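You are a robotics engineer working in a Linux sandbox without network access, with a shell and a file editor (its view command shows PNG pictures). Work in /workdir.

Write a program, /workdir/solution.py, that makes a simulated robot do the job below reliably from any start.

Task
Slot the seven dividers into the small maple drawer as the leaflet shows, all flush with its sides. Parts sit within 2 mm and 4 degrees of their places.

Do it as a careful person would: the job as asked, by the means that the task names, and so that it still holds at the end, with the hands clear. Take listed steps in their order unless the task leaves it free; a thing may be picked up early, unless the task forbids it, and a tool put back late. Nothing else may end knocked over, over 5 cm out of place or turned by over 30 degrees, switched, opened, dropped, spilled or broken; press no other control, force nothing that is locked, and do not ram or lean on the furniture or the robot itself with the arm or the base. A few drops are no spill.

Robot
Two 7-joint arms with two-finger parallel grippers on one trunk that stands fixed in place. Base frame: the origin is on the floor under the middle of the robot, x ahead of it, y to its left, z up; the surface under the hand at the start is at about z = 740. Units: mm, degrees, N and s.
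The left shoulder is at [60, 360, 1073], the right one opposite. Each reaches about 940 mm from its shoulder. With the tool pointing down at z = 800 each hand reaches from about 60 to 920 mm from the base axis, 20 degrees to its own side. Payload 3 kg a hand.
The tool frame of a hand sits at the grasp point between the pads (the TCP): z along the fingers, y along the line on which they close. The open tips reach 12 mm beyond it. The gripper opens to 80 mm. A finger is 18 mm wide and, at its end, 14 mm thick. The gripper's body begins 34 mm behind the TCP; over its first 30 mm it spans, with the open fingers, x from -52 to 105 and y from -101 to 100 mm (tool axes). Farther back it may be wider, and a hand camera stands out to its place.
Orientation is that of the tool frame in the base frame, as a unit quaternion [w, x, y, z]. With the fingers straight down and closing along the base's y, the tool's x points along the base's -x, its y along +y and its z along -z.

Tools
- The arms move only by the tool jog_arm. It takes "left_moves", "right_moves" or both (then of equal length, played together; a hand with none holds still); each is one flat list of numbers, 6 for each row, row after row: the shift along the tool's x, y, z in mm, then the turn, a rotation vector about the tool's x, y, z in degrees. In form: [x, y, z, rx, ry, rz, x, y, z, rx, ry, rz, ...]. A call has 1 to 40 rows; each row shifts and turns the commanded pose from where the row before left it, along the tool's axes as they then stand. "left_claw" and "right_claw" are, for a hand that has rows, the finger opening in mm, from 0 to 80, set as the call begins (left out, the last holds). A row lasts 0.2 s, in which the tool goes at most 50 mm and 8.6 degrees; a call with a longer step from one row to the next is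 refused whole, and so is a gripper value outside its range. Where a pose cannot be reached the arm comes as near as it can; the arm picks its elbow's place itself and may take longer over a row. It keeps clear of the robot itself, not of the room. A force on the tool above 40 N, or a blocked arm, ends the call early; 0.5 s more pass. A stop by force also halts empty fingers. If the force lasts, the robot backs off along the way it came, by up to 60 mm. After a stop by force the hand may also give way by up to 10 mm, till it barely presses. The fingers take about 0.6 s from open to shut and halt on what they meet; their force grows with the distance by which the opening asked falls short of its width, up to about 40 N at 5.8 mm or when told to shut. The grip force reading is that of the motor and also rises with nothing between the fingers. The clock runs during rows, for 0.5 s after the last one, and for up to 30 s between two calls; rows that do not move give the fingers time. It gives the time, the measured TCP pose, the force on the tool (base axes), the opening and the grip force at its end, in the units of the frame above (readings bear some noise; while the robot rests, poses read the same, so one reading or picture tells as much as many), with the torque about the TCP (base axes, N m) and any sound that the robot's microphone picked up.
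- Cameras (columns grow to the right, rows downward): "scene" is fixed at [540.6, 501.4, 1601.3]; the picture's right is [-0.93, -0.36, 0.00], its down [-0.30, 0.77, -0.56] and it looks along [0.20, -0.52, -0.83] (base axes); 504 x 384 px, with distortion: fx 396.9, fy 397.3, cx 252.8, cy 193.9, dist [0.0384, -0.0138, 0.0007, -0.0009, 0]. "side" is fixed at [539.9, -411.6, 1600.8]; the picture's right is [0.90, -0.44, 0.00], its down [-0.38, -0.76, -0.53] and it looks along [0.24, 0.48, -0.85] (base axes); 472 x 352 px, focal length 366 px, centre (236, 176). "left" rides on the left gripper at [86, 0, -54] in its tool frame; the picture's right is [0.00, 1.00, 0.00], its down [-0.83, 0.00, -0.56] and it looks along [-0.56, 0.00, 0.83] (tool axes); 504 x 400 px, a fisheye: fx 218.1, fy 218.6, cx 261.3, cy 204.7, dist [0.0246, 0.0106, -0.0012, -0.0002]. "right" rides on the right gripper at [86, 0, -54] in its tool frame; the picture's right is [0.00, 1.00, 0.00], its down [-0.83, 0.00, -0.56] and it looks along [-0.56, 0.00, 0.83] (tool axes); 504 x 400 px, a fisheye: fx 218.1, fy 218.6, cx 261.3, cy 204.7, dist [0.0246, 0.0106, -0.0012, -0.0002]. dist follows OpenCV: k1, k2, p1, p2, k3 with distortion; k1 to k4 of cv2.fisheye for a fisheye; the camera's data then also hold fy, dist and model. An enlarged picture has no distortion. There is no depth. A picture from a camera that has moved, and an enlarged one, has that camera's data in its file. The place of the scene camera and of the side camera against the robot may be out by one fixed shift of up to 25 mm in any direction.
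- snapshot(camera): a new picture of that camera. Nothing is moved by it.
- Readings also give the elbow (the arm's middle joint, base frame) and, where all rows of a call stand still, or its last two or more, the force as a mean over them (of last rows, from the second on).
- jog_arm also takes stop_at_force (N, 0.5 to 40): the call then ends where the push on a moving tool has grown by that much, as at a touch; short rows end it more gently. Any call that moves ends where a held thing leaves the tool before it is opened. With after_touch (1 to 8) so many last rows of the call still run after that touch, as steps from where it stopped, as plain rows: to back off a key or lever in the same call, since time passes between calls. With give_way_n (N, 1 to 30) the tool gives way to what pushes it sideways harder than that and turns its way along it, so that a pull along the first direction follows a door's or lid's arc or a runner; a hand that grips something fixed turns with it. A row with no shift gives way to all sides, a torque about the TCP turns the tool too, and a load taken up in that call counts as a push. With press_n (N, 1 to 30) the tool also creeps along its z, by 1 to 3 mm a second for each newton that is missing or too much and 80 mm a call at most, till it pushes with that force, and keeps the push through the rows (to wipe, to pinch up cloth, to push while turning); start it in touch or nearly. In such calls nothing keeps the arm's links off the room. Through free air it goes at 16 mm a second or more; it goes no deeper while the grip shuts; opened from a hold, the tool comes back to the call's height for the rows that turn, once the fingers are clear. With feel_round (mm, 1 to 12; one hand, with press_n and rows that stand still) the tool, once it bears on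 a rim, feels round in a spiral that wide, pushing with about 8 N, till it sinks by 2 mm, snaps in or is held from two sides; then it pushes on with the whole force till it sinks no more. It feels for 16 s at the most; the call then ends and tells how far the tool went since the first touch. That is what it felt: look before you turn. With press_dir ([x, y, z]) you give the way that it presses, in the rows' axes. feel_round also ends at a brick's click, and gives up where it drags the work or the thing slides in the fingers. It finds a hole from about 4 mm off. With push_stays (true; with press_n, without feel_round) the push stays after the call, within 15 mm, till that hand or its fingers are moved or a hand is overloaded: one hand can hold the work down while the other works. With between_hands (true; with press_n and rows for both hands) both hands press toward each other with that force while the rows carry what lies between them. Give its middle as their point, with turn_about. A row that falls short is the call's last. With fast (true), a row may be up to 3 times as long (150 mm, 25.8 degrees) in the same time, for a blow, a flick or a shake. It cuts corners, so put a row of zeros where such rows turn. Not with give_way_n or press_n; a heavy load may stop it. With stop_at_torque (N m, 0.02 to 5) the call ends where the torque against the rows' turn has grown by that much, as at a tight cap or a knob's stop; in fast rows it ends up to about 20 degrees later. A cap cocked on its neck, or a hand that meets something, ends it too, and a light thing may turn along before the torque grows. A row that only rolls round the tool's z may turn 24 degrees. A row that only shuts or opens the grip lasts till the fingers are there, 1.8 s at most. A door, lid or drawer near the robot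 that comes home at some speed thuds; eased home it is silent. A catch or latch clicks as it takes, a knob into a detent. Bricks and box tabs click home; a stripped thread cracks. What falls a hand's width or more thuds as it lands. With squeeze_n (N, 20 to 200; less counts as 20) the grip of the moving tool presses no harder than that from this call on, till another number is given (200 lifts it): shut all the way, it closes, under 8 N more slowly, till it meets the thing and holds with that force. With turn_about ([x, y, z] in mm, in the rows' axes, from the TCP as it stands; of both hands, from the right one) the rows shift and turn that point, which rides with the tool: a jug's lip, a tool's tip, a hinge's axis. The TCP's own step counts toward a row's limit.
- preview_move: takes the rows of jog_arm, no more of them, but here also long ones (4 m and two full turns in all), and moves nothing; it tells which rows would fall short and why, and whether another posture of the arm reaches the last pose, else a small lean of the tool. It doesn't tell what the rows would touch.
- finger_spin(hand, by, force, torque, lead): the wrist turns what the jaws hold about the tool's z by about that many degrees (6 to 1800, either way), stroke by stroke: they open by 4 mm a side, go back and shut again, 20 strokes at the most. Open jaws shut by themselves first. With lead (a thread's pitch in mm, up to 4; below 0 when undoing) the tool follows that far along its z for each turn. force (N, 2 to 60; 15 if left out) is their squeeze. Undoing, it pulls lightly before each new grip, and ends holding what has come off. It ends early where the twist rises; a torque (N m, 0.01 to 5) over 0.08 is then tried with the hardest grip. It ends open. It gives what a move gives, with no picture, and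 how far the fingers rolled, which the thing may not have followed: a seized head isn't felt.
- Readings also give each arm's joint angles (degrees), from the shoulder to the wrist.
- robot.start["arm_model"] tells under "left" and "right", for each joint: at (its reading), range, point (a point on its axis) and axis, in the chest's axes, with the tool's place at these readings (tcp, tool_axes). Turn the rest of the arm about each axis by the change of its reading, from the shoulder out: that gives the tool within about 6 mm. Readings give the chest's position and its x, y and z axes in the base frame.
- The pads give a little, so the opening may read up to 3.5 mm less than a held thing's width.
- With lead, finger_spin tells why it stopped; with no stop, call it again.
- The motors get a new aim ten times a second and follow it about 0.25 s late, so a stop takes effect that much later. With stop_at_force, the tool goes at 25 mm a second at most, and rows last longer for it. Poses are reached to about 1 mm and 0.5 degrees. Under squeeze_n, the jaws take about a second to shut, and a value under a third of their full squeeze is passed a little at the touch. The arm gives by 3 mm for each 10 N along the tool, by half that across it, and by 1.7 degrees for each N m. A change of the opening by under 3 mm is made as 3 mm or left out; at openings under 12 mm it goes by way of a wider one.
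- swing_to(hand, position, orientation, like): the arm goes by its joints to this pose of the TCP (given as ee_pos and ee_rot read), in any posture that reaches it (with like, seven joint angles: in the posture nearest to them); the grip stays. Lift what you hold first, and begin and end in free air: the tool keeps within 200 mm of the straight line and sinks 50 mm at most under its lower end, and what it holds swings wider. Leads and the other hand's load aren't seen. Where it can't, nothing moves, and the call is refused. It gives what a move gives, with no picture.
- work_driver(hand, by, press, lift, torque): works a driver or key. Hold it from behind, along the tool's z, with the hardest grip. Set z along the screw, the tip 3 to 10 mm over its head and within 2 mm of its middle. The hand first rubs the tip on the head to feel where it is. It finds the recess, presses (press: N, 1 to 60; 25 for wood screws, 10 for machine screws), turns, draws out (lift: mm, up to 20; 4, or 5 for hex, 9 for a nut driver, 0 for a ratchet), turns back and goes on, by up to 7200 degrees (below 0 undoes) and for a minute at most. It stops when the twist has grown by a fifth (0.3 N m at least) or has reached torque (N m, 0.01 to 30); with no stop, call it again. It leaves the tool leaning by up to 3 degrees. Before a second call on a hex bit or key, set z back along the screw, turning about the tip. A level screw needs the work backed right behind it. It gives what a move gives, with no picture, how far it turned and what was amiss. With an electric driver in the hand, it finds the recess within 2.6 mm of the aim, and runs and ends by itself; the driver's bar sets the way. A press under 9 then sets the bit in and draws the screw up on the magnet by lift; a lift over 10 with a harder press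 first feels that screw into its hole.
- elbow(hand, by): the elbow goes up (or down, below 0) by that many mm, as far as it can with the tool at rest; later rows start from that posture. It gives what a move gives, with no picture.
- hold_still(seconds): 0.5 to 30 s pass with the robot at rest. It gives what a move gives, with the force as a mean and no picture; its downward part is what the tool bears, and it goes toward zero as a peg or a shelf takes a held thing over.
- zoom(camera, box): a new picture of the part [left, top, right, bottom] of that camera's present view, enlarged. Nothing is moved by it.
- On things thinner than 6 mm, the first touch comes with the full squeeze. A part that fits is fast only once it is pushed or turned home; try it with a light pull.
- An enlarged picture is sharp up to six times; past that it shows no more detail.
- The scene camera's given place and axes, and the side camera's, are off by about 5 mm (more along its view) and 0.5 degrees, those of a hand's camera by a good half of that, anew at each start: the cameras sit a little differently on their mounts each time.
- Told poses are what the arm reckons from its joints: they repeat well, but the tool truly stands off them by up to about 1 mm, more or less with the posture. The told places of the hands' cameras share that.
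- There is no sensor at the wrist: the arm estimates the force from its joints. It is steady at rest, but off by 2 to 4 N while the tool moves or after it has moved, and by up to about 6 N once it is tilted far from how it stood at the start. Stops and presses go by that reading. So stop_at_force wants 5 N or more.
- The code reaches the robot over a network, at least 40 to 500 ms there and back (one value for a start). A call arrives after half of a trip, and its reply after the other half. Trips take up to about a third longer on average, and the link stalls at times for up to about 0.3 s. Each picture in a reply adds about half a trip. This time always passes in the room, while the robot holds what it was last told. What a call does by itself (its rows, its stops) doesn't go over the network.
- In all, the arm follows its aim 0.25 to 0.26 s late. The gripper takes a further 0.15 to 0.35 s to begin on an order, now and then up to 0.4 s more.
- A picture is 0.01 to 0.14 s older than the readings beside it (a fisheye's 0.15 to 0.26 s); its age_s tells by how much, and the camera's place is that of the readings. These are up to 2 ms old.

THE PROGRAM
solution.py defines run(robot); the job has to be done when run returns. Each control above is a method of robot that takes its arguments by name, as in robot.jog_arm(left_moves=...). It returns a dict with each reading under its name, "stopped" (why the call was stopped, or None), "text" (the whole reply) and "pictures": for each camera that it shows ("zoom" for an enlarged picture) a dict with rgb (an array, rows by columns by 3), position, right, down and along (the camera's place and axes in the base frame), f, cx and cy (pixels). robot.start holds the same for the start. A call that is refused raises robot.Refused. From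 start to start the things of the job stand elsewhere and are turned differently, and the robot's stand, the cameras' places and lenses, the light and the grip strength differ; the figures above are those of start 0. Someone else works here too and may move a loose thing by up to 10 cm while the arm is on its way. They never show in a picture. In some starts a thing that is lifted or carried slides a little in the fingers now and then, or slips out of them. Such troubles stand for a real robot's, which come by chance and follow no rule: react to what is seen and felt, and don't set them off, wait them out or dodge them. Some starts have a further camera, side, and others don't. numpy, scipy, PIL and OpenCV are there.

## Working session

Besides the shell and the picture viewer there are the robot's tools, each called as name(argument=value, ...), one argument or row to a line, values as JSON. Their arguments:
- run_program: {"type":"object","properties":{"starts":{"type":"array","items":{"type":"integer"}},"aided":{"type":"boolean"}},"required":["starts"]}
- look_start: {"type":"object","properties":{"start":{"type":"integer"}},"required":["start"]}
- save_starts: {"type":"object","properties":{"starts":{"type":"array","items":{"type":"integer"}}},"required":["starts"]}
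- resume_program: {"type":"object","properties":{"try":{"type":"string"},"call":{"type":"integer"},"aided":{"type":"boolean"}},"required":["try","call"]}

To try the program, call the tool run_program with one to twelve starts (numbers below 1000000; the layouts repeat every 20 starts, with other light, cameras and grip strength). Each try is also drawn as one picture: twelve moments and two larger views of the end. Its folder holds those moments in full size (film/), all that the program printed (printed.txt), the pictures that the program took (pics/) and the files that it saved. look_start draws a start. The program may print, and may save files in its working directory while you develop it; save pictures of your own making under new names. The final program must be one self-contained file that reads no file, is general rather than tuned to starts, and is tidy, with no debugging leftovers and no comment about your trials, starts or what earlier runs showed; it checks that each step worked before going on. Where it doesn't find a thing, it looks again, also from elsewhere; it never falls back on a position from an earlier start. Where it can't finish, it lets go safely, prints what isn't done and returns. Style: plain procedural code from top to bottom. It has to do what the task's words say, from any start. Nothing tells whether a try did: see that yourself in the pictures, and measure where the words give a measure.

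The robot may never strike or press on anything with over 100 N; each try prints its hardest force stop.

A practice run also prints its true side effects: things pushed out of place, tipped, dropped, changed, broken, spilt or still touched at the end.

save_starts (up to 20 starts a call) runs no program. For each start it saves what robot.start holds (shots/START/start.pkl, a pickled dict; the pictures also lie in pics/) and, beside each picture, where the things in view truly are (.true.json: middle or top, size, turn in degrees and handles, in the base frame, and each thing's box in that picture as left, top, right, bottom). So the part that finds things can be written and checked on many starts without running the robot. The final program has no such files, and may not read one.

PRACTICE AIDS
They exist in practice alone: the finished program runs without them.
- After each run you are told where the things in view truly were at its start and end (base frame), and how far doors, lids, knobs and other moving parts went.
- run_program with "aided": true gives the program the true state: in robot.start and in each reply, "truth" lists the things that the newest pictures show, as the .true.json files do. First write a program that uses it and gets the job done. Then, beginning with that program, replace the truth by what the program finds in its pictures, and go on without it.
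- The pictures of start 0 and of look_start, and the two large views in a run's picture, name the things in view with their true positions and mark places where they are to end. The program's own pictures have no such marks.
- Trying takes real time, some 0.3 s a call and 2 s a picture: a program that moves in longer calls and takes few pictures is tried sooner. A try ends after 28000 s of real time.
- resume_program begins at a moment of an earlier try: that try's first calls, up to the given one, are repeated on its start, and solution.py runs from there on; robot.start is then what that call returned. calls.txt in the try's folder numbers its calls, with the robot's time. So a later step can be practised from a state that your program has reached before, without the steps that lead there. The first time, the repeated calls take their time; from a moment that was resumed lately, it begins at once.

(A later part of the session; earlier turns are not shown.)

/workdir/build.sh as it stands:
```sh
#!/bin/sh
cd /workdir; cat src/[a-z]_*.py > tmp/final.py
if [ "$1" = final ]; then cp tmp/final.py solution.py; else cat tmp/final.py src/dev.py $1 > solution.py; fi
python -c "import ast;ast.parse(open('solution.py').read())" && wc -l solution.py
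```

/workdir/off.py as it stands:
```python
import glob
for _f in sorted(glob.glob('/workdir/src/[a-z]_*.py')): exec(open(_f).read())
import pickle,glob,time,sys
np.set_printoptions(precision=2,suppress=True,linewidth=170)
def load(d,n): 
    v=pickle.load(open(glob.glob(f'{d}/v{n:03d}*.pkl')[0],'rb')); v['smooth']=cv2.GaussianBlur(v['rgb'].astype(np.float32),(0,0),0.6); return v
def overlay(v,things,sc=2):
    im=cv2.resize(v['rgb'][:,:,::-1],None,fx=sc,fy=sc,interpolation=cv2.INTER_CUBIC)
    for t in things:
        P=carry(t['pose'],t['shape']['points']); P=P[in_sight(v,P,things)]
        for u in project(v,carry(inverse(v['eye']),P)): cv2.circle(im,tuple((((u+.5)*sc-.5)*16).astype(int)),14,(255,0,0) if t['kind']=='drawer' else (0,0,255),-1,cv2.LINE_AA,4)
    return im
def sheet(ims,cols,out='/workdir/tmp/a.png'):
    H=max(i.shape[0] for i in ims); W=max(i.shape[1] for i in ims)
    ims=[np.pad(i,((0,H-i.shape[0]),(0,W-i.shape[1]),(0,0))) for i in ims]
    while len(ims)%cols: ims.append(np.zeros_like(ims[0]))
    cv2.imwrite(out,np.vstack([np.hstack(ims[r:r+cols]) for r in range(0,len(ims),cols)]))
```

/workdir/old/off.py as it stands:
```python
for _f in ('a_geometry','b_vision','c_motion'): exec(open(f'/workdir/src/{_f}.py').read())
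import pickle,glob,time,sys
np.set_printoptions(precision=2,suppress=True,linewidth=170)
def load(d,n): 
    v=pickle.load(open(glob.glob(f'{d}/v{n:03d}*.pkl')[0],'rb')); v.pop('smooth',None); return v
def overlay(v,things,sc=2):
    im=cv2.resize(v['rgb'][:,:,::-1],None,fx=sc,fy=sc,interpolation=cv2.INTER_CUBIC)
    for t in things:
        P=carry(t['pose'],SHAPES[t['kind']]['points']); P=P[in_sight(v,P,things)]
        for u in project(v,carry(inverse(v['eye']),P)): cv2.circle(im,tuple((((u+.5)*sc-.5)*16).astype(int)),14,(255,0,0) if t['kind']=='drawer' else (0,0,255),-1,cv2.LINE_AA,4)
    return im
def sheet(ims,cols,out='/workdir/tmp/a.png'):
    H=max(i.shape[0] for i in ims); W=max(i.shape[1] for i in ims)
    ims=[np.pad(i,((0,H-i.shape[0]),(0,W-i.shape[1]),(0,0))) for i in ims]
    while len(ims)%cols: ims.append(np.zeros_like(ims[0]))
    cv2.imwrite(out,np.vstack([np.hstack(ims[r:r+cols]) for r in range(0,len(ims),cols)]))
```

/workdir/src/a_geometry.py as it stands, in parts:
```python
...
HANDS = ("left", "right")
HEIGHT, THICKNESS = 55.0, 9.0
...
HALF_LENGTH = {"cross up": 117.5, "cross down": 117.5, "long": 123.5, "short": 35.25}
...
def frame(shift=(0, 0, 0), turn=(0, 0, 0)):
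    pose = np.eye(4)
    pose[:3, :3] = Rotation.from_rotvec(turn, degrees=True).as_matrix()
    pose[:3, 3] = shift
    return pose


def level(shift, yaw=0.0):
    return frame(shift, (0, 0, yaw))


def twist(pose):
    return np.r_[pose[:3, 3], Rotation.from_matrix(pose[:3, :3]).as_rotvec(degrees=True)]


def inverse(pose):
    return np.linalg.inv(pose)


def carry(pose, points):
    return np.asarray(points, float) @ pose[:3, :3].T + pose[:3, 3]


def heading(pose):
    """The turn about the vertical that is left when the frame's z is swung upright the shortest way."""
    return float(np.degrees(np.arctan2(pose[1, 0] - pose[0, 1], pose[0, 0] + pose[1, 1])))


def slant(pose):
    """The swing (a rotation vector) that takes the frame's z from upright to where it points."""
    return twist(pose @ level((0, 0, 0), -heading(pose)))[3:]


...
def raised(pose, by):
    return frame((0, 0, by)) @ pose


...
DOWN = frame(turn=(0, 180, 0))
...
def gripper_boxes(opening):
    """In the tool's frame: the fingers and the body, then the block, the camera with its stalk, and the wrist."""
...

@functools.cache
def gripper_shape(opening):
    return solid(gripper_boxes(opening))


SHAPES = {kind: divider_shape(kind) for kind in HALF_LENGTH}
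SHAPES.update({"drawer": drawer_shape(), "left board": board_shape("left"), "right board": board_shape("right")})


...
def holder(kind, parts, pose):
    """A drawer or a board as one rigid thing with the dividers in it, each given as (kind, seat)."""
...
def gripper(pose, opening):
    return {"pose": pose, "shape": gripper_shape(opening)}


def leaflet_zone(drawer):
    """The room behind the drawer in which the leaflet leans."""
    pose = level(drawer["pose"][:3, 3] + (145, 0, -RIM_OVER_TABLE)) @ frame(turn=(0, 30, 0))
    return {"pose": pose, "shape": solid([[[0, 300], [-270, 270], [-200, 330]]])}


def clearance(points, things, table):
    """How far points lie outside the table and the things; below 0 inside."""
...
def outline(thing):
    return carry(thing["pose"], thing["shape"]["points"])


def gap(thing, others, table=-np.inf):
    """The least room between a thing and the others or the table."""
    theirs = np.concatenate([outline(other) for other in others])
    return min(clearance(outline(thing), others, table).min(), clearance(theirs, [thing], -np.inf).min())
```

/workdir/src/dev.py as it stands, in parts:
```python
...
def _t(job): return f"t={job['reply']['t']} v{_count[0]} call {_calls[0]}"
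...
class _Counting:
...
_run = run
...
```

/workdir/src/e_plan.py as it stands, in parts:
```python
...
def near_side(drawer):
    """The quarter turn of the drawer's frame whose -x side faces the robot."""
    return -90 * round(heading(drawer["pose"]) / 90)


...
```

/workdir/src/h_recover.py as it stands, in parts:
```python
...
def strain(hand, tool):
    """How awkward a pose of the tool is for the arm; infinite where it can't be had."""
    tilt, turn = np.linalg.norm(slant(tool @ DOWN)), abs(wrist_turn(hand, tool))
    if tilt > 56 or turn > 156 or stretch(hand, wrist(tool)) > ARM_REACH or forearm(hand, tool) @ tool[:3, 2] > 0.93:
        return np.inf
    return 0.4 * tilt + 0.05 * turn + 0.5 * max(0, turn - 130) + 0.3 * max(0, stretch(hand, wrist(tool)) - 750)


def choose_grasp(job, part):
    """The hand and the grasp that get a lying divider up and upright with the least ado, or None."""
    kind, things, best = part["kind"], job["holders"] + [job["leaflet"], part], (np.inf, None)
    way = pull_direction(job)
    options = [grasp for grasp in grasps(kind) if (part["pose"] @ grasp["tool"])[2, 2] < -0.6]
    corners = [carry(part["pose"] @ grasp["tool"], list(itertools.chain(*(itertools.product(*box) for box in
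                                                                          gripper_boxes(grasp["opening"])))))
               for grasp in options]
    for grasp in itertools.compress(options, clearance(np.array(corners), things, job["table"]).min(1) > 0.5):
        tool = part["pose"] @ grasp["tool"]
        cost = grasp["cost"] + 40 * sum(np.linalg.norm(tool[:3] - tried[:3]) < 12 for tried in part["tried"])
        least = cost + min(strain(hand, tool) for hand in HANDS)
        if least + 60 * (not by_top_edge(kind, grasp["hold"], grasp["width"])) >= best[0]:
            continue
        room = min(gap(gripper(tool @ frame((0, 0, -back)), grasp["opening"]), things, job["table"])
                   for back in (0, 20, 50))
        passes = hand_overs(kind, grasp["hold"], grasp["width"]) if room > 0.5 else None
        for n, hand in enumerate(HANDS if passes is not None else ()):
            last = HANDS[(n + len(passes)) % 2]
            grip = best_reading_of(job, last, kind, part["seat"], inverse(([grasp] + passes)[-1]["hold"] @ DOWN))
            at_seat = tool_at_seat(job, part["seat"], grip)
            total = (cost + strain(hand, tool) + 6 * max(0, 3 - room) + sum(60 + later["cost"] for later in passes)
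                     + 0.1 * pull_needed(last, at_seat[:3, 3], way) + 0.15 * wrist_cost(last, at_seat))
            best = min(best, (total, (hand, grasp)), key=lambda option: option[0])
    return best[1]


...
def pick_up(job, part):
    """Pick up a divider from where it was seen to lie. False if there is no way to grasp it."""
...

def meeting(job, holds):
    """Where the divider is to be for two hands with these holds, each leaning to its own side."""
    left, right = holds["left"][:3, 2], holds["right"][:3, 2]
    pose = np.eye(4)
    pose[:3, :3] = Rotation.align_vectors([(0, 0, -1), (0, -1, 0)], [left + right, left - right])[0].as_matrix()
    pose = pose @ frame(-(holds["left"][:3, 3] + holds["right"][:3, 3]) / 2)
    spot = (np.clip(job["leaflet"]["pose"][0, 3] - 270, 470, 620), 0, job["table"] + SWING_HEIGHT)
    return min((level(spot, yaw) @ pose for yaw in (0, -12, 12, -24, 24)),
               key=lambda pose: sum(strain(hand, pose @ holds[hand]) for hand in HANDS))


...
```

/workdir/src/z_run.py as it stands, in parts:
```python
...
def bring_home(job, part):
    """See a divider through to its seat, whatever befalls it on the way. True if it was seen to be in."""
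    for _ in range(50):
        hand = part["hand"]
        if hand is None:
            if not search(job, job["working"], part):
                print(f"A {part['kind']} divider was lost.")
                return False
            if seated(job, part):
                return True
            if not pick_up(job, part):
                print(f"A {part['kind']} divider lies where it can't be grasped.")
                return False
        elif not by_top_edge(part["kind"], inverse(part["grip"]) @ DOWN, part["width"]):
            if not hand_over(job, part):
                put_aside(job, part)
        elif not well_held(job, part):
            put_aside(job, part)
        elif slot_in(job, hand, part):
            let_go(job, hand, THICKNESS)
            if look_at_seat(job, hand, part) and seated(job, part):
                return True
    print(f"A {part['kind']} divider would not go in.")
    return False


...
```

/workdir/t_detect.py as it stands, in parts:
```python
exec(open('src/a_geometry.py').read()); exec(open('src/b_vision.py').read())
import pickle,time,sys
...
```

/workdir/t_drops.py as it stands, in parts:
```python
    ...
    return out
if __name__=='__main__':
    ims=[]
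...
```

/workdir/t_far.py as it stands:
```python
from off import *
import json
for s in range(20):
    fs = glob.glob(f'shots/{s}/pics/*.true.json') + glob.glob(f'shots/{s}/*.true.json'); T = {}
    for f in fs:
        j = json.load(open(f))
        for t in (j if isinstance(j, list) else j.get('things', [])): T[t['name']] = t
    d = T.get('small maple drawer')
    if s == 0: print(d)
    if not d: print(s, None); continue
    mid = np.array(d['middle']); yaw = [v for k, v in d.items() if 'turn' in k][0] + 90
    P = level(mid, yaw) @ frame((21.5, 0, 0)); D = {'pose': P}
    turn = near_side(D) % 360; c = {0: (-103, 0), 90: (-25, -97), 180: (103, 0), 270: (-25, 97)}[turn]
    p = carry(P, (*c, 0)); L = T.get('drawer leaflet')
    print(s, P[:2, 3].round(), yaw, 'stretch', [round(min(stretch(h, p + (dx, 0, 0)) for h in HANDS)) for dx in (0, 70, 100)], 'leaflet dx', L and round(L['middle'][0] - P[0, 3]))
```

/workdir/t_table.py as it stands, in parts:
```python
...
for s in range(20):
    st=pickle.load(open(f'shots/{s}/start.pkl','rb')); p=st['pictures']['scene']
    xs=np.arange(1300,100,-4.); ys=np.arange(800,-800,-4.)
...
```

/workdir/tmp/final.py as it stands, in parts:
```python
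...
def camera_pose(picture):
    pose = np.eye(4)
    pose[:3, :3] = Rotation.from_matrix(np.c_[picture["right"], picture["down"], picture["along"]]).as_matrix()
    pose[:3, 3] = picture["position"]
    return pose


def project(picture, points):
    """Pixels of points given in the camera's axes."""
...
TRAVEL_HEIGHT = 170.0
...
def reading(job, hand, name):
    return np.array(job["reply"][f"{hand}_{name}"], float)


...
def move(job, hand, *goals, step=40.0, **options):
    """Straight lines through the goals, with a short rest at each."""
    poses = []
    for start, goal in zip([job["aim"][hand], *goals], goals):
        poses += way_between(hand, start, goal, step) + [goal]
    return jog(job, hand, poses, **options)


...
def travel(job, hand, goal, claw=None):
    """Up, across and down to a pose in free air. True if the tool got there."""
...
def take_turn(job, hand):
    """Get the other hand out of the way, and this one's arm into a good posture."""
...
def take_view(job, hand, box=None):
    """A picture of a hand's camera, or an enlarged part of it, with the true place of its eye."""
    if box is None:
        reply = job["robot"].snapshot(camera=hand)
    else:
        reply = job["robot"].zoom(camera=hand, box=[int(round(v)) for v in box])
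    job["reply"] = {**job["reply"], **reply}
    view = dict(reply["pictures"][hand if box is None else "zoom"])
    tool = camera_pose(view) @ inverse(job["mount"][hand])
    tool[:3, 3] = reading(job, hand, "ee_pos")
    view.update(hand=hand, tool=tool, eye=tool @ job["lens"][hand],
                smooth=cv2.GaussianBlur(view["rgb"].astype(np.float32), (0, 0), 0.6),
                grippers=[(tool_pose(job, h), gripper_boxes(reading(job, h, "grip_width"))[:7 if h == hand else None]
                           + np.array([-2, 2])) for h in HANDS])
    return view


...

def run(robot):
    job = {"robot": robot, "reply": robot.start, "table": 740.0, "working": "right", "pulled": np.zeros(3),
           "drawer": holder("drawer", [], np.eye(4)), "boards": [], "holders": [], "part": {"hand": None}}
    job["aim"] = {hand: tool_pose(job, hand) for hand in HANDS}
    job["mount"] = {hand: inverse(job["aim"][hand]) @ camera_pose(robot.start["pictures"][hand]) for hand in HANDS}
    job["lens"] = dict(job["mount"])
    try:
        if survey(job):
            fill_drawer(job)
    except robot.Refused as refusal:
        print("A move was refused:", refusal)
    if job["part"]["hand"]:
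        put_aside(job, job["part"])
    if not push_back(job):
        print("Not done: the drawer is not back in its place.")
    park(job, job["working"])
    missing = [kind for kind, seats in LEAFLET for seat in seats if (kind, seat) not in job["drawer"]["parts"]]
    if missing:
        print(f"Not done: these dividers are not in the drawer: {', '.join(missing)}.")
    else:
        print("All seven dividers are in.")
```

```bash
cd /workdir && sed -i "s/d\['middle'\]/d['centre']/; s/\[v for k, v in d.items() if 'turn' in k\]\[0\]/d['yaw']/; s/L\['middle'\]/L['centre']/" t_far.py && python t_far.py; cat > t_none.py <<'E'
from off import *
CASES = [('018_start80', 72), ('018_start84', 19), ('018_start92', 76), ('018_start94', 82), ('016_start24', 98), ('016_start27', 62)]
def case(d, n):
    J = pickle.load(open(f'runs/{d}/F{n:03d}.pkl', 'rb')); return J
if __name__ == '__main__':
    ims = []
    for d, n in CASES:
        J = case(d, n); v = load(f'runs/{d}', n - 4); p = J['part']
        im = v['rgb'][:, :, ::-1].copy(); u = project(v, carry(inverse(v['eye']), carry(p['pose'], (0, 0, -27)))).astype(int)
        im = cv2.resize(im, None, fx=2, fy=2, interpolation=cv2.INTER_CUBIC); cv2.circle(im, tuple(2 * u), 4, (0, 0, 255), -1)
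        x, y = np.clip(2 * u - (260, 200), 0, (1008 - 520, 800 - 400)); im = im[y:y + 400, x:x + 520].copy(); cv2.putText(im, d, (5, 20), 0, .6, (0, 255, 255), 2); ims.append(im)
    sheet(ims, 3)
E
python t_none.py
```

```text
{'name': 'small maple drawer', 'centre': [800.0, 38.0, 782.0], 'size': [280.0, 307.0, 84.0], 'yaw': -88.0, 'tilt': 0, 'foot_top_z': [740.0, 824.0], 'box': [95, 185, 235, 293]}
0 [821.  39.] 2.0 stretch [734, 798, 825] leaflet dx None
1 [608. -71.] -1.0 stretch [532, 592, 618] leaflet dx None
2 [702. -29.] 0.0 stretch [633, 694, 720] leaflet dx None
3 [755.  67.] -1.0 stretch [660, 724, 751] leaflet dx None
4 [612. 138.] 4.0 stretch [505, 568, 595] leaflet dx None
5 [719.  52.] 3.0 stretch [639, 701, 728] leaflet dx None
6 [758.  88.] -4.0 stretch [652, 717, 745] leaflet dx None
7 [702. 165.] -4.0 stretch [572, 638, 667] leaflet dx None
8 [752. -62.] -87.0 stretch [673, 736, 763] leaflet dx None
9 [709.  42.] -8.0 stretch [626, 688, 715] leaflet dx None
10 [778.  58.] 0.0 stretch [686, 749, 777] leaflet dx None
11 [711.  33.] 3.0 stretch [641, 702, 729] leaflet dx None
12 [668.  84.] 184.0 stretch [579, 641, 668] leaflet dx None
13 [663. 119.] -1.0 stretch [555, 619, 647] leaflet dx None
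14 [815.  34.] 4.0 stretch [733, 796, 823] leaflet dx None
15 [612.  98.] -2.0 stretch [518, 580, 607] leaflet dx None
16 [604. 148.] 6.0 stretch [495, 558, 586] leaflet dx 269
17 [760.  86.] -4.0 stretch [655, 719, 747] leaflet dx None
18 [626. 115.] 1.0 stretch [525, 588, 615] leaflet dx 247
19 [624. -11.] 1.0 stretch [578, 635, 660] leaflet dx 249
```

View /workdir/tmp/a.png

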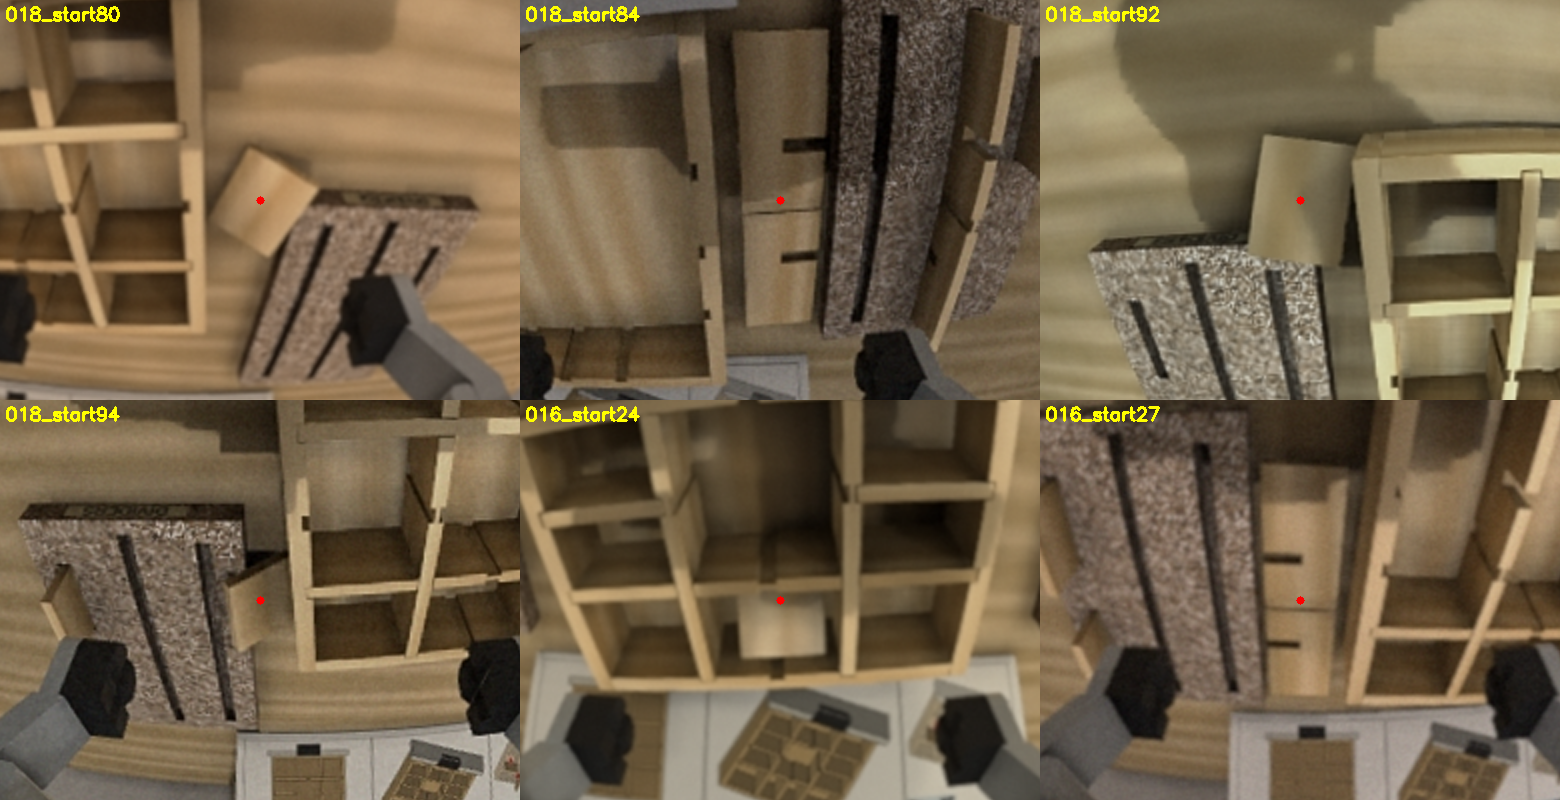

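```bash
cd /workdir && cat > t_edge.py <<'E'
from off import *
import json
ims = []
for s in range(20):
    S = pickle.load(open(f'shots/{s}/start.pkl', 'rb')); v = dict(S['pictures']['scene']); eye = camera_pose(v)
    T = {}
    for f in glob.glob(f'shots/{s}/pics/*.true.json'):
        j = json.load(open(f))
        for t in (j if isinstance(j, list) else j.get('things', [])): T.setdefault(t['name'], []).append(t['centre'])
    bx = np.mean([c[0] for c in T['long divider']])
    xs, ys = np.arange(-500, 300, 4.) + bx, np.arange(-600, 600, 4.)
    P = np.stack(np.meshgrid(xs, ys, [740.], indexing='ij'), -1)[:, :, 0]
    u = project(v, carry(inverse(eye), P)).astype(np.float32)
    im = cv2.remap(v['rgb'][:, :, ::-1].copy(), u[..., 0], u[..., 1], cv2.INTER_LINEAR)
    for d, c in ((-300, (0, 0, 255)), (-400, (255, 0, 0))): im[int((500 + d) / 4), ::3] = c
    cv2.putText(im, f'{s} bx {bx:.0f}', (5, 190), 0, .5, (0, 255, 255), 1); ims.append(im)
sheet(ims, 5)
E
python t_edge.py
```

```text
(no output)
```

View /workdir/tmp/a.png

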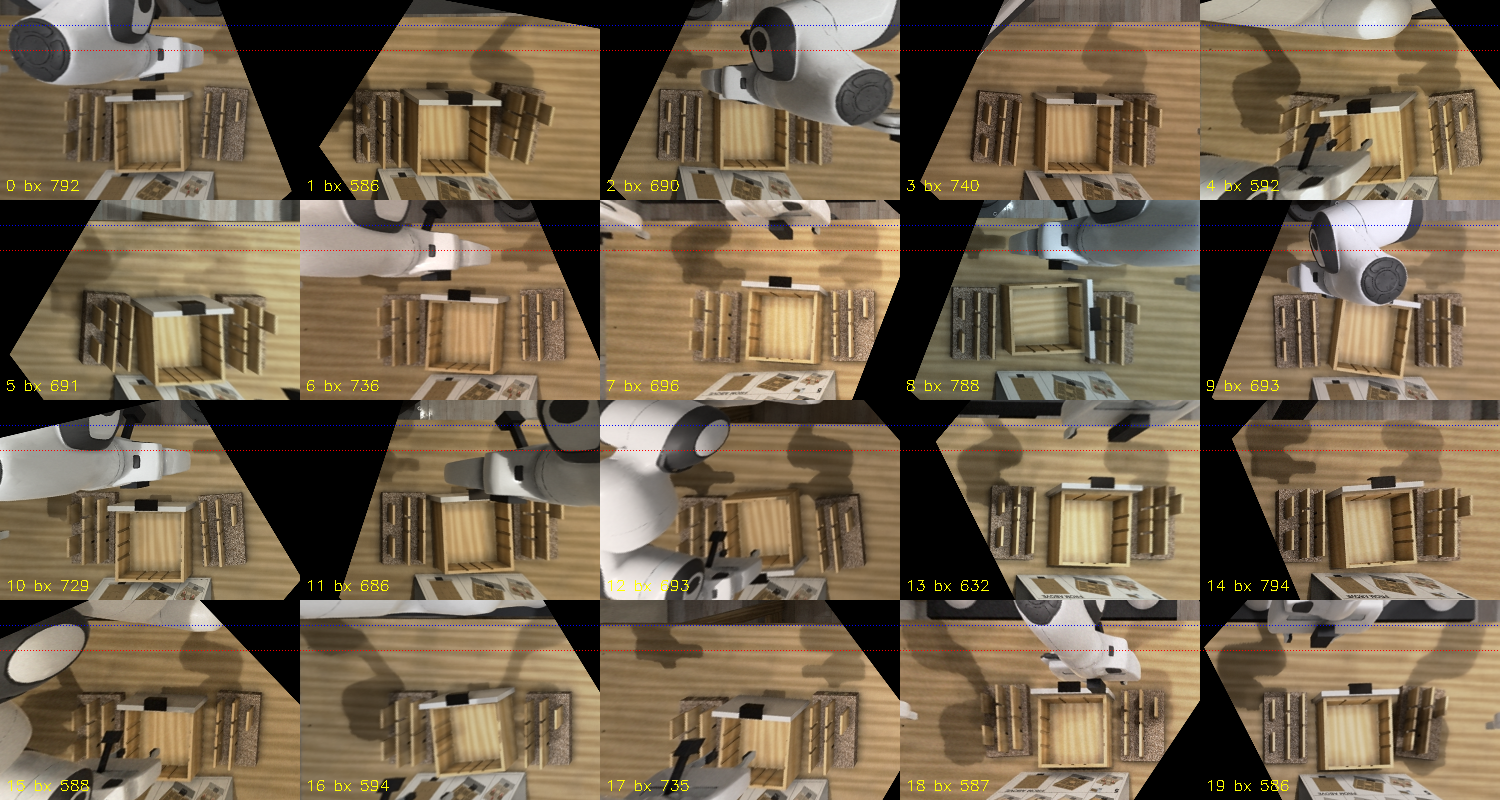

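```bash
cd /workdir && python - <<'E'
def sub(f, a, b):
    s = open('src/' + f).read()
    assert s.count(a) == 1, (f, a, s.count(a))
    open('src/' + f, 'w').write(s.replace(a, b))
sub('a_geometry.py', '''@functools.cache
def gripper_shape(opening):
''', '''@functools.cache
def gripper_corners(opening):
    return np.array([corner for box in gripper_boxes(opening) for corner in itertools.product(*box)])


@functools.cache
def gripper_shape(opening):
''')
sub('h_recover.py', '''    corners = [carry(part["pose"] @ grasp["tool"], list(itertools.chain(*(itertools.product(*box) for box in
                                                                          gripper_boxes(grasp["opening"])))))
               for grasp in options]
''', '''    corners = [carry(part["pose"] @ grasp["tool"], gripper_corners(grasp["opening"])) for grasp in options]
''')
sub('h_recover.py', '''def meeting(job, holds):
''', '''def ways_out(job, part):
    """Level shifts that a lying divider is free to make, first those that take it farthest from the drawer."""
    things, points, found = job["holders"] + [job["leaflet"]], outline(part)[::3], []
    nearest = min(board["pose"][0, 3] for board in job["boards"]) - 330 - points[:, 0].mean()
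    for angle in np.arange(60, 301, 3) + heading(job["drawer"]["pose"]) + near_side(job["drawer"]):
        path = np.arange(10, 241, 10)[:, None] * level((0, 0, 0), angle)[:3, 0]
        free = (clearance(points + path[:, None], things, -np.inf).min(1) > -2.5) & (path[:, 0] > nearest)
        path = path[:np.argmin(np.r_[free, False])]
        if len(path) > 1:
            away = np.minimum(clearance(points + path[:, None], [job["drawer"]], -np.inf).max(1), 160)
            worth = away - 0.1 * np.linalg.norm(path, axis=1) * (away > 60)
            found.append((worth.max(), path[worth.argmax()]))
    return [shift for _, shift in sorted(found, key=lambda pair: -pair[0])]


def choose_drag(job, part):
    """A hand, its pose with the shut fingertips on a lying divider, and the way to drag it. None if there is none."""
    things, half = job["holders"] + [job["leaflet"]], HALF_LENGTH[part["kind"]]
    face = np.sign(part["pose"][2, 1]) * THICKNESS / 2
    tools = []
    for along, down, yaw, tilt in itertools.product(np.linspace(-0.7, 0.7, 5), (-27.5, -14, -41), range(0, 360, 30),
                                                    (0, -4, 4, -8, 8, -16, 16, -28, 28)):
        spot = carry(part["pose"], (along * half, face, down))
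        tool = level(spot, yaw + heading(job["drawer"]["pose"])) @ frame(turn=(0, tilt, 0)) @ frame((0, 0, 12)) @ DOWN
        cost, hand = min((strain(hand, tool), hand) for hand in HANDS)
        if cost < np.inf:
            tools.append((cost + np.linalg.norm(spot - outline(part).mean(0)) / 5, hand, tool))
    tools.sort(key=lambda option: option[0])
    for shift in ways_out(job, part):
        path = np.r_[[(0, 0, 40)], np.linspace((0, 0, 0), shift, 9)]
        corners = np.array([carry(tool, gripper_corners(0)) for _, _, tool in tools])
        for _, hand, tool in itertools.compress(tools, clearance(corners + shift / 2, things, -np.inf).min(1) > 2):
            if all(gap(gripper(frame(step) @ tool, 0), things) > 2 for step in path):
                return hand, tool, shift
    return None


def drag_out(job, part):
    """Press the fingertips on a divider that can't be grasped and draw it into the open. False if there is no way."""
    choice = choose_drag(job, part)
    if choice is None:
        return False
    hand, tool, shift = choice
    take_turn(job, hand)
    travel(job, hand, raised(tool, job["table"] + TRAVEL_HEIGHT - tool[2, 3]), claw=0)
    if travel(job, hand, raised(tool, 25)) and move(job, hand, raised(tool, -9), step=3, stop_at_force=8):
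        move(job, hand, frame(shift - (0, 0, 2)) @ job["aim"][hand], step=5, stop_at_force=25)
        part["pose"] = frame(shift) @ part["pose"]
    return True


def meeting(job, holds):
''')
E
cat > t_drag.py <<'E'
from t_none import *
for d, n in CASES:
    J = case(d, n); p = J['part']; p.setdefault('tried', []); t = time.time()
    W = ways_out(J, p); t1 = time.time(); c = choose_drag(J, p)
    print(d, p['kind'], f'{t1-t:.1f}s {time.time()-t1:.1f}s', len(W), [w.round() for w in W[:3]])
    if c:
        h, tool, s = c; print('    ', h, tool[:3, 3].round(), 'yaw', round(heading(tool @ DOWN)), 'slant', slant(tool @ DOWN).round(), 'shift', s.round(), 'on part', carry(inverse(p['pose']), carry(tool, (0, 0, 12))).round())
        q = dict(p, pose=frame(s) @ p['pose']); g = choose_grasp(J, q); print('     then grasp', g and (g[0], g[1]['width'], g[1]['cost']))
E
python t_drag.py
```

```text
018_start80 short 0.2s 1.1s 49 [array([-108.,   89.,    0.]), array([-120.,   89.,    0.]), array([-133.,   89.,    0.])]
     left [646. 200. 772.] yaw -58 slant [-0. -0. -0.] shift [-108.   89.    0.] on part [  0.  -4. -28.]
     then grasp ('left', 70.5, np.float64(6.0))
018_start84 cross up 0.3s 1.8s 38 [array([-229.,  -15.,    0.]), array([-19.,   5.,   0.]), array([-20.,   4.,   0.])]
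     left [609. 315. 759.] yaw 94 slant [-28.  -2.   0.] shift [-229.  -15.    0.] on part [  0.  -5. -27.]
     then grasp ('right', 55.0, np.float64(24.3))
018_start92 short 0.2s 1.1s 50 [array([ -8., -90.,   0.]), array([ -4., -90.,   0.]), array([  1., -90.,   0.])]
     left [531. -87. 773.] yaw -86 slant [-0. -0.  0.] shift [ -8. -90.   0.] on part [  0.  -5. -28.]
     then grasp ('right', 55.0, np.float64(18.9))
018_start94 short 0.2s 0.9s 8 [array([-19.,  -7.,   0.]), array([-29.,  -7.,   0.]), array([-19.,  -6.,   0.])]
     right [ 734. -130.  783.] yaw 64 slant [ 0. -0.  0.] shift [-19.  -7.   0.] on part [ -0.  -4. -41.]
     then grasp None
016_start24 short 0.2s 0.9s 3 [array([-2., 20.,  0.]), array([-1., 10.,  0.]), array([-0., 10.,  0.])]
     left [696. 148. 785.] yaw -86 slant [-0. -0.  0.] shift [-2. 20.  0.] on part [ -0.  -5. -28.]
     then grasp ('left', 55.0, np.float64(21.9))
016_start27 cross down 0.3s 1.3s 20 [array([-220.,    4.,    0.]), array([-19.,  -6.,   0.]), array([-29.,  -6.,   0.])]
     right [718. -18. 761.] yaw 86 slant [ 8. -1.  0.] shift [-220.    4.    0.] on part [ -0.   4. -41.]
     then grasp ('left', 55.0, np.float64(24.3))
```

```bash
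cd /workdir && python - <<'E'
def sub(f, a, b):
    s = open('src/' + f).read()
    assert s.count(a) == 1, (f, a, s.count(a))
    open('src/' + f, 'w').write(s.replace(a, b))
sub('h_recover.py', '''    for angle in np.arange(60, 301, 3) + heading(job["drawer"]["pose"]) + near_side(job["drawer"]):
        path = np.arange(10, 241, 10)[:, None] * level((0, 0, 0), angle)[:3, 0]
        free = (clearance(points + path[:, None], things, -np.inf).min(1) > -2.5) & (path[:, 0] > nearest)
        path = path[:np.argmin(np.r_[free, False])]
        if len(path) > 1:
            away = np.minimum(clearance(points + path[:, None], [job["drawer"]], -np.inf).max(1), 160)
            worth = away - 0.1 * np.linalg.norm(path, axis=1) * (away > 60)
            found.append((worth.max(), path[worth.argmax()]))
    return [shift for _, shift in sorted(found, key=lambda pair: -pair[0])]
''', '''    for angle in np.arange(60, 301, 1.5):
        path = np.arange(10, 241, 10)[:, None] * level((0, 0, 0), angle)[:3, 0]
        room = np.minimum.accumulate(clearance(points + path[:, None], things, -np.inf).min(1))
        away = clearance(points + path[:, None], [job["drawer"]], -np.inf).max(1)
        worth = np.minimum(away, 160) - 0.1 * np.linalg.norm(path, axis=1) + 4 * np.minimum(room, 1)
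        worth[(room < -6) | (away < 60) | (path[:, 0] < nearest)] = -np.inf
        found.append((worth.max(), path[worth.argmax()]))
    return [shift for worth, shift in sorted(found, key=lambda pair: -pair[0]) if worth > -np.inf]
''')
sub('z_run.py', '''            if not pick_up(job, part):
''', '''            if not (pick_up(job, part) or drag_out(job, part)):
''')
E
python t_drag.py
cat > mkres.py <<'E'
# builds src/x12.py: resume from a search dump
import sys, pickle, base64, numpy as np
S = {}
for a in sys.argv[1:]:
    d, n = a.split(':'); J = pickle.load(open(f'runs/{d}/F{int(n):03d}.pkl', 'rb')); p = J['part']; B = J['boards']
    s = {k: J[k] for k in ('table', 'working', 'pulled', 'aim', 'mount', 'lens')}
    s['holders'] = [(h['kind'], h['parts'], h['pose']) for h in J['holders']]; s['leaflet'] = J['leaflet']['pose']
    s['part'] = {k: v for k, v in p.items() if k not in ('shape', 'rack')}; s['rack'] = ([b['kind'] for b in B].index(p['rack'][0]['kind']), p['rack'][1])
    S[d] = s
def plain(x):
    if isinstance(x, np.ndarray): return {'__a': x.tolist()}
    if isinstance(x, np.generic): return x.item()
    if isinstance(x, dict): return {k: plain(v) for k, v in x.items()}
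    if isinstance(x, (list, tuple)): return type(x)(plain(v) for v in x)
    return x
open('src/x12.py', 'w').write(f'_S = {plain(S)!r}\n' + '''
def _un(x):
    if isinstance(x, dict): return np.array(x['__a']) if '__a' in x else {k: _un(v) for k, v in x.items()}
    return type(x)(_un(v) for v in x) if isinstance(x, (list, tuple)) else x
def survey(job):
    s = min(_un(_S).values(), key=lambda s: sum(np.linalg.norm(s['aim'][h][:3, 3] - job['aim'][h][:3, 3]) for h in HANDS))
    job.update({k: s[k] for k in ('table', 'working', 'pulled', 'mount', 'lens')}); H = [holder(*h) for h in s['holders']]
    job.update(holders=H, drawer=H[0], boards=H[1:], leaflet=dict(leaflet_zone(H[0]), pose=s['leaflet']))
    part = job['part'] = dict(s['part'], shape=SHAPES[s['part']['kind']], rack=(H[1 + s['rack'][0]], s['rack'][1]), tried=[])
    print('RESULT', drag_out(job, part) and bring_home(job, part)); job['pulled'] = np.zeros(3)
    return False
_choose_drag = choose_drag
def choose_drag(job, part):
    r = _choose_drag(job, part); print('!! drag', _t(job), r and (r[0], twist(r[1] @ DOWN), r[2]), 'from', outline(part).mean(0)); return r
_move12 = move
def move(job, hand, *g, **o):
    r = _move12(job, hand, *g, **o)
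    if o.get('step') in (3, 5) and o.get('stop_at_force') in (8, 25): print('   moved', o, reading(job, hand, 'ee_pos'), reading(job, hand, 'contact_force')); job['robot'].snapshot(camera='scene')
    return r
''')
E
python mkres.py 018_start80:72 018_start84:19 018_start92:76 018_start94:82 016_start27:62 && ./build.sh src/x12.py
```

```text
018_start80 short 0.5s 1.5s 161 [array([-132.,   91.,    0.]), array([-143.,   93.,    0.]), array([-145.,   89.,    0.])]
     left [646. 200. 772.] yaw -58 slant [-0. -0. -0.] shift [-132.   91.    0.] on part [  0.  -4. -28.]
     then grasp ('left', 70.5, np.float64(6.0))
018_start84 cross up 0.6s 2.0s 161 [array([-229.,  -18.,    0.]), array([-200.,  -10.,    0.]), array([-229.,  -24.,    0.])]
     left [609. 315. 759.] yaw 94 slant [-28.  -2.   0.] shift [-229.  -18.    0.] on part [  0.  -5. -27.]
     then grasp ('right', 55.0, np.float64(24.3))
018_start92 short 0.5s 1.5s 161 [array([  5., -90.,   0.]), array([  2., -90.,   0.]), array([ -0., -90.,   0.])]
     left [531. -87. 773.] yaw -86 slant [-0. -0.  0.] shift [  5. -90.   0.] on part [  0.  -5. -28.]
     then grasp ('right', 55.0, np.float64(18.9))
018_start94 short 0.6s 1.4s 91 [array([  -6., -110.,    0.]), array([  -3., -110.,    0.]), array([  -0., -110.,    0.])]
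     right [ 734. -130.  783.] yaw 64 slant [ 0. -0.  0.] shift [  -6. -110.    0.] on part [ -0.  -4. -41.]
     then grasp None
016_start24 short 0.5s 33.2s 72 [array([-37., 176.,   0.]), array([-42., 175.,   0.]), array([-33., 177.,   0.])]
016_start27 cross down 0.7s 6.9s 161 [array([ 13., -99.,   0.]), array([ 10., -99.,   0.]), array([   8., -100.,    0.])]
     right [637.  15. 760.] yaw 86 slant [ 4. -0. -0.] shift [-183.  -81.    0.] on part [ 82.   4. -14.]
     then grasp ('left', 55.0, np.float64(24.3))
1684 solution.py
```

```bash
cd /workdir && python - <<'E'
def sub(f, a, b):
    s = open('src/' + f).read()
    assert s.count(a) == 1, (f, a, s.count(a))
    open('src/' + f, 'w').write(s.replace(a, b))
sub('h_recover.py', 'outline(part)[::3], []', 'outline(part)[::2] + (0, 0, 4), []')
sub('h_recover.py', '(room < -6)', '(room < -3.8)')
sub('h_recover.py', '''    for shift in ways_out(job, part):
        path = np.r_[[(0, 0, 40)], np.linspace((0, 0, 0), shift, 9)]
        corners = np.array([carry(tool, gripper_corners(0)) for _, _, tool in tools])
''', '''    corners = np.array([carry(tool, gripper_corners(0)) for _, _, tool in tools])
    for shift in ways_out(job, part)[:12] if tools else []:
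        path = np.r_[[(0, 0, 40)], np.linspace((0, 0, 0), shift, 9)]
''')
E
python t_drag.py; ./build.sh src/x12.py
```

```text
018_start80 short 0.6s 1.5s 161 [array([-119.,   91.,    0.]), array([-121.,   88.,    0.]), array([-132.,   91.,    0.])]
     left [646. 200. 772.] yaw -58 slant [-0. -0. -0.] shift [-119.   91.    0.] on part [  0.  -4. -28.]
     then grasp ('left', 70.5, np.float64(6.0))
018_start84 cross up 0.8s 2.2s 110 [array([-229.,  -18.,    0.]), array([-200.,  -10.,    0.]), array([-189.,  -20.,    0.])]
     left [609. 315. 759.] yaw 94 slant [-28.  -2.   0.] shift [-229.  -18.    0.] on part [  0.  -5. -27.]
     then grasp ('right', 55.0, np.float64(24.3))
018_start92 short 0.6s 1.4s 152 [array([ -9., -90.,   0.]), array([ -7., -90.,   0.]), array([ -5., -90.,   0.])]
     left [531. -87. 773.] yaw -86 slant [-0. -0.  0.] shift [ -9. -90.   0.] on part [  0.  -5. -28.]
     then grasp ('right', 55.0, np.float64(18.9))
018_start94 short 0.6s 1.3s 73 [array([-13., -16.,   0.]), array([-13., -15.,   0.]), array([-13., -15.,   0.])]
     right [ 734. -130.  783.] yaw 64 slant [ 0. -0.  0.] shift [-13. -16.   0.] on part [ -0.  -4. -41.]
     then grasp None
016_start24 short 0.6s 1.2s 0 []
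016_start27 cross down 0.9s 2.0s 119 [array([-240.,   13.,    0.]), array([-240.,    6.,    0.]), array([-10.,  -3.,   0.])]
     right [718. -19. 761.] yaw 86 slant [16. -1. -0.] shift [-240.   13.    0.] on part [ -0.   4. -41.]
     then grasp ('left', 55.0, np.float64(24.3))
1684 solution.py
```

resume_program(
  try="018_start84",
  call=50,
)

```text
start 84: the program crashed; ended at 105 s after 1 calls; force stops 0; side effects: none; picture: runs/020_start84/film.png
truly, at the start (base frame, mm): small maple drawer middle [591.0, 137.0, 782.0], turned -86.0 degrees; cross divider middle [595.0, 369.0, 773.0], turned 6.0 degrees; long divider middle [590.0, 424.0, 773.0], turned 6.0 degrees; long divider middle [595.0, -123.0, 773.0], turned -5.0 degrees; cross divider middle [600.0, -68.0, 773.0], turned -5.0 degrees; short divider middle [524.0, 472.0, 773.0], turned 6.0 degrees; short divider middle [531.0, -173.0, 773.0], turned -5.0 degrees; short divider middle [650.0, -183.0, 773.0], turned -5.0 degrees; right divider board middle [595.0, -123.0, 751.0], turned -95.0 degrees; left divider board middle [590.0, 424.0, 751.0], turned -84.0 degrees
truly, at the end (base frame, mm): small maple drawer middle [591.0, 137.0, 782.0], turned -86.0 degrees; cross divider middle [609.0, 309.0, 744.0], turned 5.0 degrees; long divider middle [590.0, 424.0, 773.0], turned 6.0 degrees; long divider middle [595.0, -123.0, 773.0], turned -5.0 degrees; cross divider middle [600.0, -68.0, 773.0], turned -5.0 degrees; short divider middle [524.0, 472.0, 773.0], turned 6.0 degrees; short divider middle [531.0, -173.0, 773.0], turned -5.0 degrees; short divider middle [650.0, -183.0, 773.0], turned -5.0 degrees; left divider board middle [590.0, 424.0, 751.0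], turned -84.0 degrees; drawer leaflet middle [871.0, 142.0, 873.0], turned -90.0 degrees
###################################################################################################################################################################################################################################################################################################################################################################################################################################################################################################################################################################################################################################################################################################################################################################################################################################################################################################################################################################################################################################################################################################################################################################################################################################################################################################################################################################################################################################################################################################################################################################################################################################################################################################################################################################################################################################################################################################
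stats {'enter': 0, 'entered': 0} real 1 cpu 0
Traceback (most recent call last):
  File "solution.py", line 1660, in run
    try: _run(_Counting(robot))
         ~~~~^^^^^^^^^^^^^^^^^^
  File "solution.py", line 1516, in run
    job["mount"] = {hand: inverse(job["aim"][hand]) @ camera_pose(robot.start["pictures"][hand]) for hand in HANDS}
                                                                  ~~~~~~~~~~~~~~~~~~~~~~~^^^^^^
KeyError: 'right'
```

```bash
cd /workdir && python - <<'E'
s = open('mkres.py').read()
s = s.replace("_choose_drag = choose_drag\n", """def run(robot):
    P = robot.start['pictures']; one = next(iter(P.values()))
    for h in HANDS: P.setdefault(h, one)
    _run(_Counting(robot)); robot.snapshot(camera='scene')
_choose_drag = choose_drag
""")
open('mkres.py', 'w').write(s)
E
python mkres.py 018_start80:72 018_start84:19 018_start92:76 018_start94:82 016_start27:62 && ./build.sh src/x12.py
```

```text
1688 solution.py
```

resume_program(
  try="018_start84",
  call=50,
)

```text
start 84: the program ran to its end; ended at 257 s after 65 calls; force stops 0; side effects: none; picture: runs/021_start84/film.png
truly, at the start (base frame, mm): small maple drawer middle [591.0, 137.0, 782.0], turned -86.0 degrees; cross divider middle [595.0, 369.0, 773.0], turned 6.0 degrees; long divider middle [590.0, 424.0, 773.0], turned 6.0 degrees; long divider middle [595.0, -123.0, 773.0], turned -5.0 degrees; cross divider middle [600.0, -68.0, 773.0], turned -5.0 degrees; short divider middle [524.0, 472.0, 773.0], turned 6.0 degrees; short divider middle [531.0, -173.0, 773.0], turned -5.0 degrees; short divider middle [650.0, -183.0, 773.0], turned -5.0 degrees; right divider board middle [595.0, -123.0, 751.0], turned -95.0 degrees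; left divider board middle [590.0, 424.0, 751.0], turned -84.0 degrees
truly, at the end (base frame, mm): small maple drawer middle [508.0, 119.0, 782.0], turned -85.0 degrees; cross divider middle [580.0, 126.0, 775.0], turned -85.0 degrees; long divider middle [590.0, 424.0, 773.0], turned 6.0 degrees; long divider middle [595.0, -123.0, 773.0], turned -5.0 degrees; cross divider middle [600.0, -68.0, 773.0], turned -5.0 degrees; short divider middle [524.0, 472.0, 773.0], turned 6.0 degrees; short divider middle [531.0, -173.0, 773.0], turned -5.0 degrees; short divider middle [650.0, -183.0, 773.0], turned -5.0 degrees; left divider board middle [590.0, 424.0, 751.0], turned -84.0 degrees
 t=128.9 v0 call 7 left cross up last [377.58 318.57 744.81 -88.46  -3.59   3.69]
   !! travel short left [287.58 318.57 938.9    0.  ] [-13.52  -3.27  -0.6    3.56   0.34 -11.83] 231
   v6 t=152.7 left seen drawer 0.82/1169 searched d [-83.72 -10.71   0.65   1.56] at [529.33 122.93 803.16   5.41] !! MOVED
   find_fallen (np.float64(0.74), 1265) [('drawer', np.float64(0.12), 3262), ('left board', np.float64(0.79), 2854), ('right board', np.float64(0.65), 1635)]
   found True t=152.7 v6 call 20 [399.86 320.15 744.52 -89.88  -3.82   3.81] seated False rel seat [208.52 161.34 -58.65 -68.98  69.67 -69.7 ]
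   choice ('left', 'w 55.0 open 69.0 cost 24 hold at [-78.  -11.  -27.5] z [ 0.  1. -0.] x [-1.  0. -0.]', 'passes', 1)
   closed t=178.2 v6 call 28 left w 55.0 open 69.0 cost 24 hold at [-78.  -11.  -27.5] z [ 0.  1. -0.] x [-1.  0. -0.] reads 54.2 F [ 1.2  0.6 -0.6] J [-84, -33, 126, 163, 98, 26, -47]
   moved {'step': 5, 'stop_at_force': 25} [324.2 286.5 817.2] [ 0.5 -0.1 -3.1]
!! hand_over t=184.6 v6 call 31 left
   find_held t=196.5 v8 call 36 m 0.77/227 change [ 1.24 -0.52 -0.    0.28 -0.05  0.22]
   closed t=205.1 v8 call 40 right w 9.0 open 28 cost 0 hold at [  0.   0. -10.] z [-0.  0. -1.] x [ 1. -0. -0.] reads 9.0 F [-0.2  0.9 -0.5] J [34, -2, -6, 132, 54, 60, -29]
   handed True right t=217.2 v8 call 45 J [-19, -26, 2, 151, 1, 54, -18] [34, -2, -6, 132, 54, 60, -29]
   H v10 t=222.2 x 2.3 y [1.9 0.2] z [28.1 36.4] F [ 0.4 -0.3 -0.8] | grip [ 0.65  0.87 10.1  -0.15 -0.18] m 0.91 s 1.01 !! SLID | drawer 0.81/900 d [-0.36  0.03 -0.17  0.08] | miss [ 0.3  0.3  0.  -0.1 -0.   0.2]
     v12 t=231.4 x 0.8 y [0.  0.4] z [-4.6  2.9] F [ 1.2  0.5 -1.1] | grip [ 0.82  0.88 10.05  0.   -0.11] m 0.92 s 1.06 | drawer 0.82/702 d [-0.26 -0.16 -0.04  0.04] | miss [ 0.2  0.5  0.2  0.   0.2 -0.1]
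     v14 t=237.3 x 0.9 y [0.2 0.5] z [-7.8 -7.3] F [-1.5  1.  -0.9] | grip [ 0.48  0.91 10.16 -0.27 -0.26] m 0.92 s 0.97 | drawer 0.85/719 d [-0.14 -0.98  0.35 -0.17] | miss [ 0.1  0.4  0.4 -0.1  0.1 -0. ]
     v16 t=243.4 x 0.3 y [0.2 0.3] z [-55.1 -54.7] F [-1.3  1.6  3.3] | grip [ 0.2   0.89 10.32 -0.34 -0.23] m 0.95 s 1.15 | drawer 0.92/359 d [-0.18 -0.37 -0.02  0.02] | miss [-0.1  0.3 -2.  -0.  -0.1  0.1]
   seat-check t=250.9 v18 call 63 cross up m 0.85 s 0.54 n 404 d [ 0.35 -0.38 -0.48 -0.13 -0.14  0.06] drawer drawer 0.83/907 d [ 0.01 -0.04 -0.09 -0.02]
RESULT True
Not done: these dividers are not in the drawer: cross up, long, long, cross down, short, short, short.
```

```bash
cd /workdir && head -8 runs/021_start84/printed.txt | cut -c1-260; ls runs/021_start84/pics | head -20; python - <<'E'
from PIL import Image
import glob
fs=sorted(glob.glob('/workdir/runs/021_start84/pics/*scene.png')); print(fs)
ims=[Image.open(f).convert('RGB') for f in fs[:3]]
ims=[i.resize((i.width*3//2,i.height*3//2),Image.BICUBIC) for i in ims]
w,h=ims[0].size
s=Image.new('RGB',(2*w,h))
for i,im in enumerate(ims[:2]): s.paste(im,(i*w,0))
s.save('/workdir/tmp/a.png')
E
```

```text
!! drag t=104.5 v0 call 0 ('left', array([608.74, 314.72, 759.19, -22.88,  21.4 ,  91.75]), array([-229.29,  -18.05,    0.  ])) from [608.97 310.77 744.13]
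   !! t=117.9 left stopped in row 10 (left hand): the force on the tool changed by as much as was asked; the commanded pose now lies on the row's line, as far along as t F [-0.3  2.5 -0.4] w 0.0 at [608.5 315.4 763.6]
   moved {'step': 3, 'stop_at_force': 8} [608.5 315.4 763.6] [-0.3  2.5 -0.4]
   moved {'step': 5, 'stop_at_force': 25} [380.1 297.5 763.6] [4.4 1.8 4.4]
!! search t=128.9 v0 call 7 left cross up last [377.58 318.57 744.81 -88.46  -3.59   3.69]
   !! travel short left [287.58 318.57 938.9    0.  ] [-13.52  -3.27  -0.6    3.56   0.34 -11.83] 231
   v6 t=152.7 left seen drawer 0.82/1169 searched d [-83.72 -10.71   0.65   1.56] at [529.33 122.93 803.16   5.41] !! MOVED
   find_fallen (np.float64(0.74), 1265) [('drawer', np.float64(0.12), 3262), ('left board', np.float64(0.79), 2854), ('right board', np.float64(0.65), 1635)]
067_left.json
067_left.png
072_scene.json
072_scene.png
076_scene.json
076_scene.png
079_left.json
079_left.png
082_left.json
082_left.png
084_left.json
084_left.png
086_left.json
086_left.png
089_left.json
089_left.png
091_left.json
091_left.png
103_scene.json
103_scene.png
['/workdir/runs/021_start84/pics/072_scene.png', '/workdir/runs/021_start84/pics/076_scene.png', '/workdir/runs/021_start84/pics/103_scene.png', '/workdir/runs/021_start84/pics/144_scene.png']
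```

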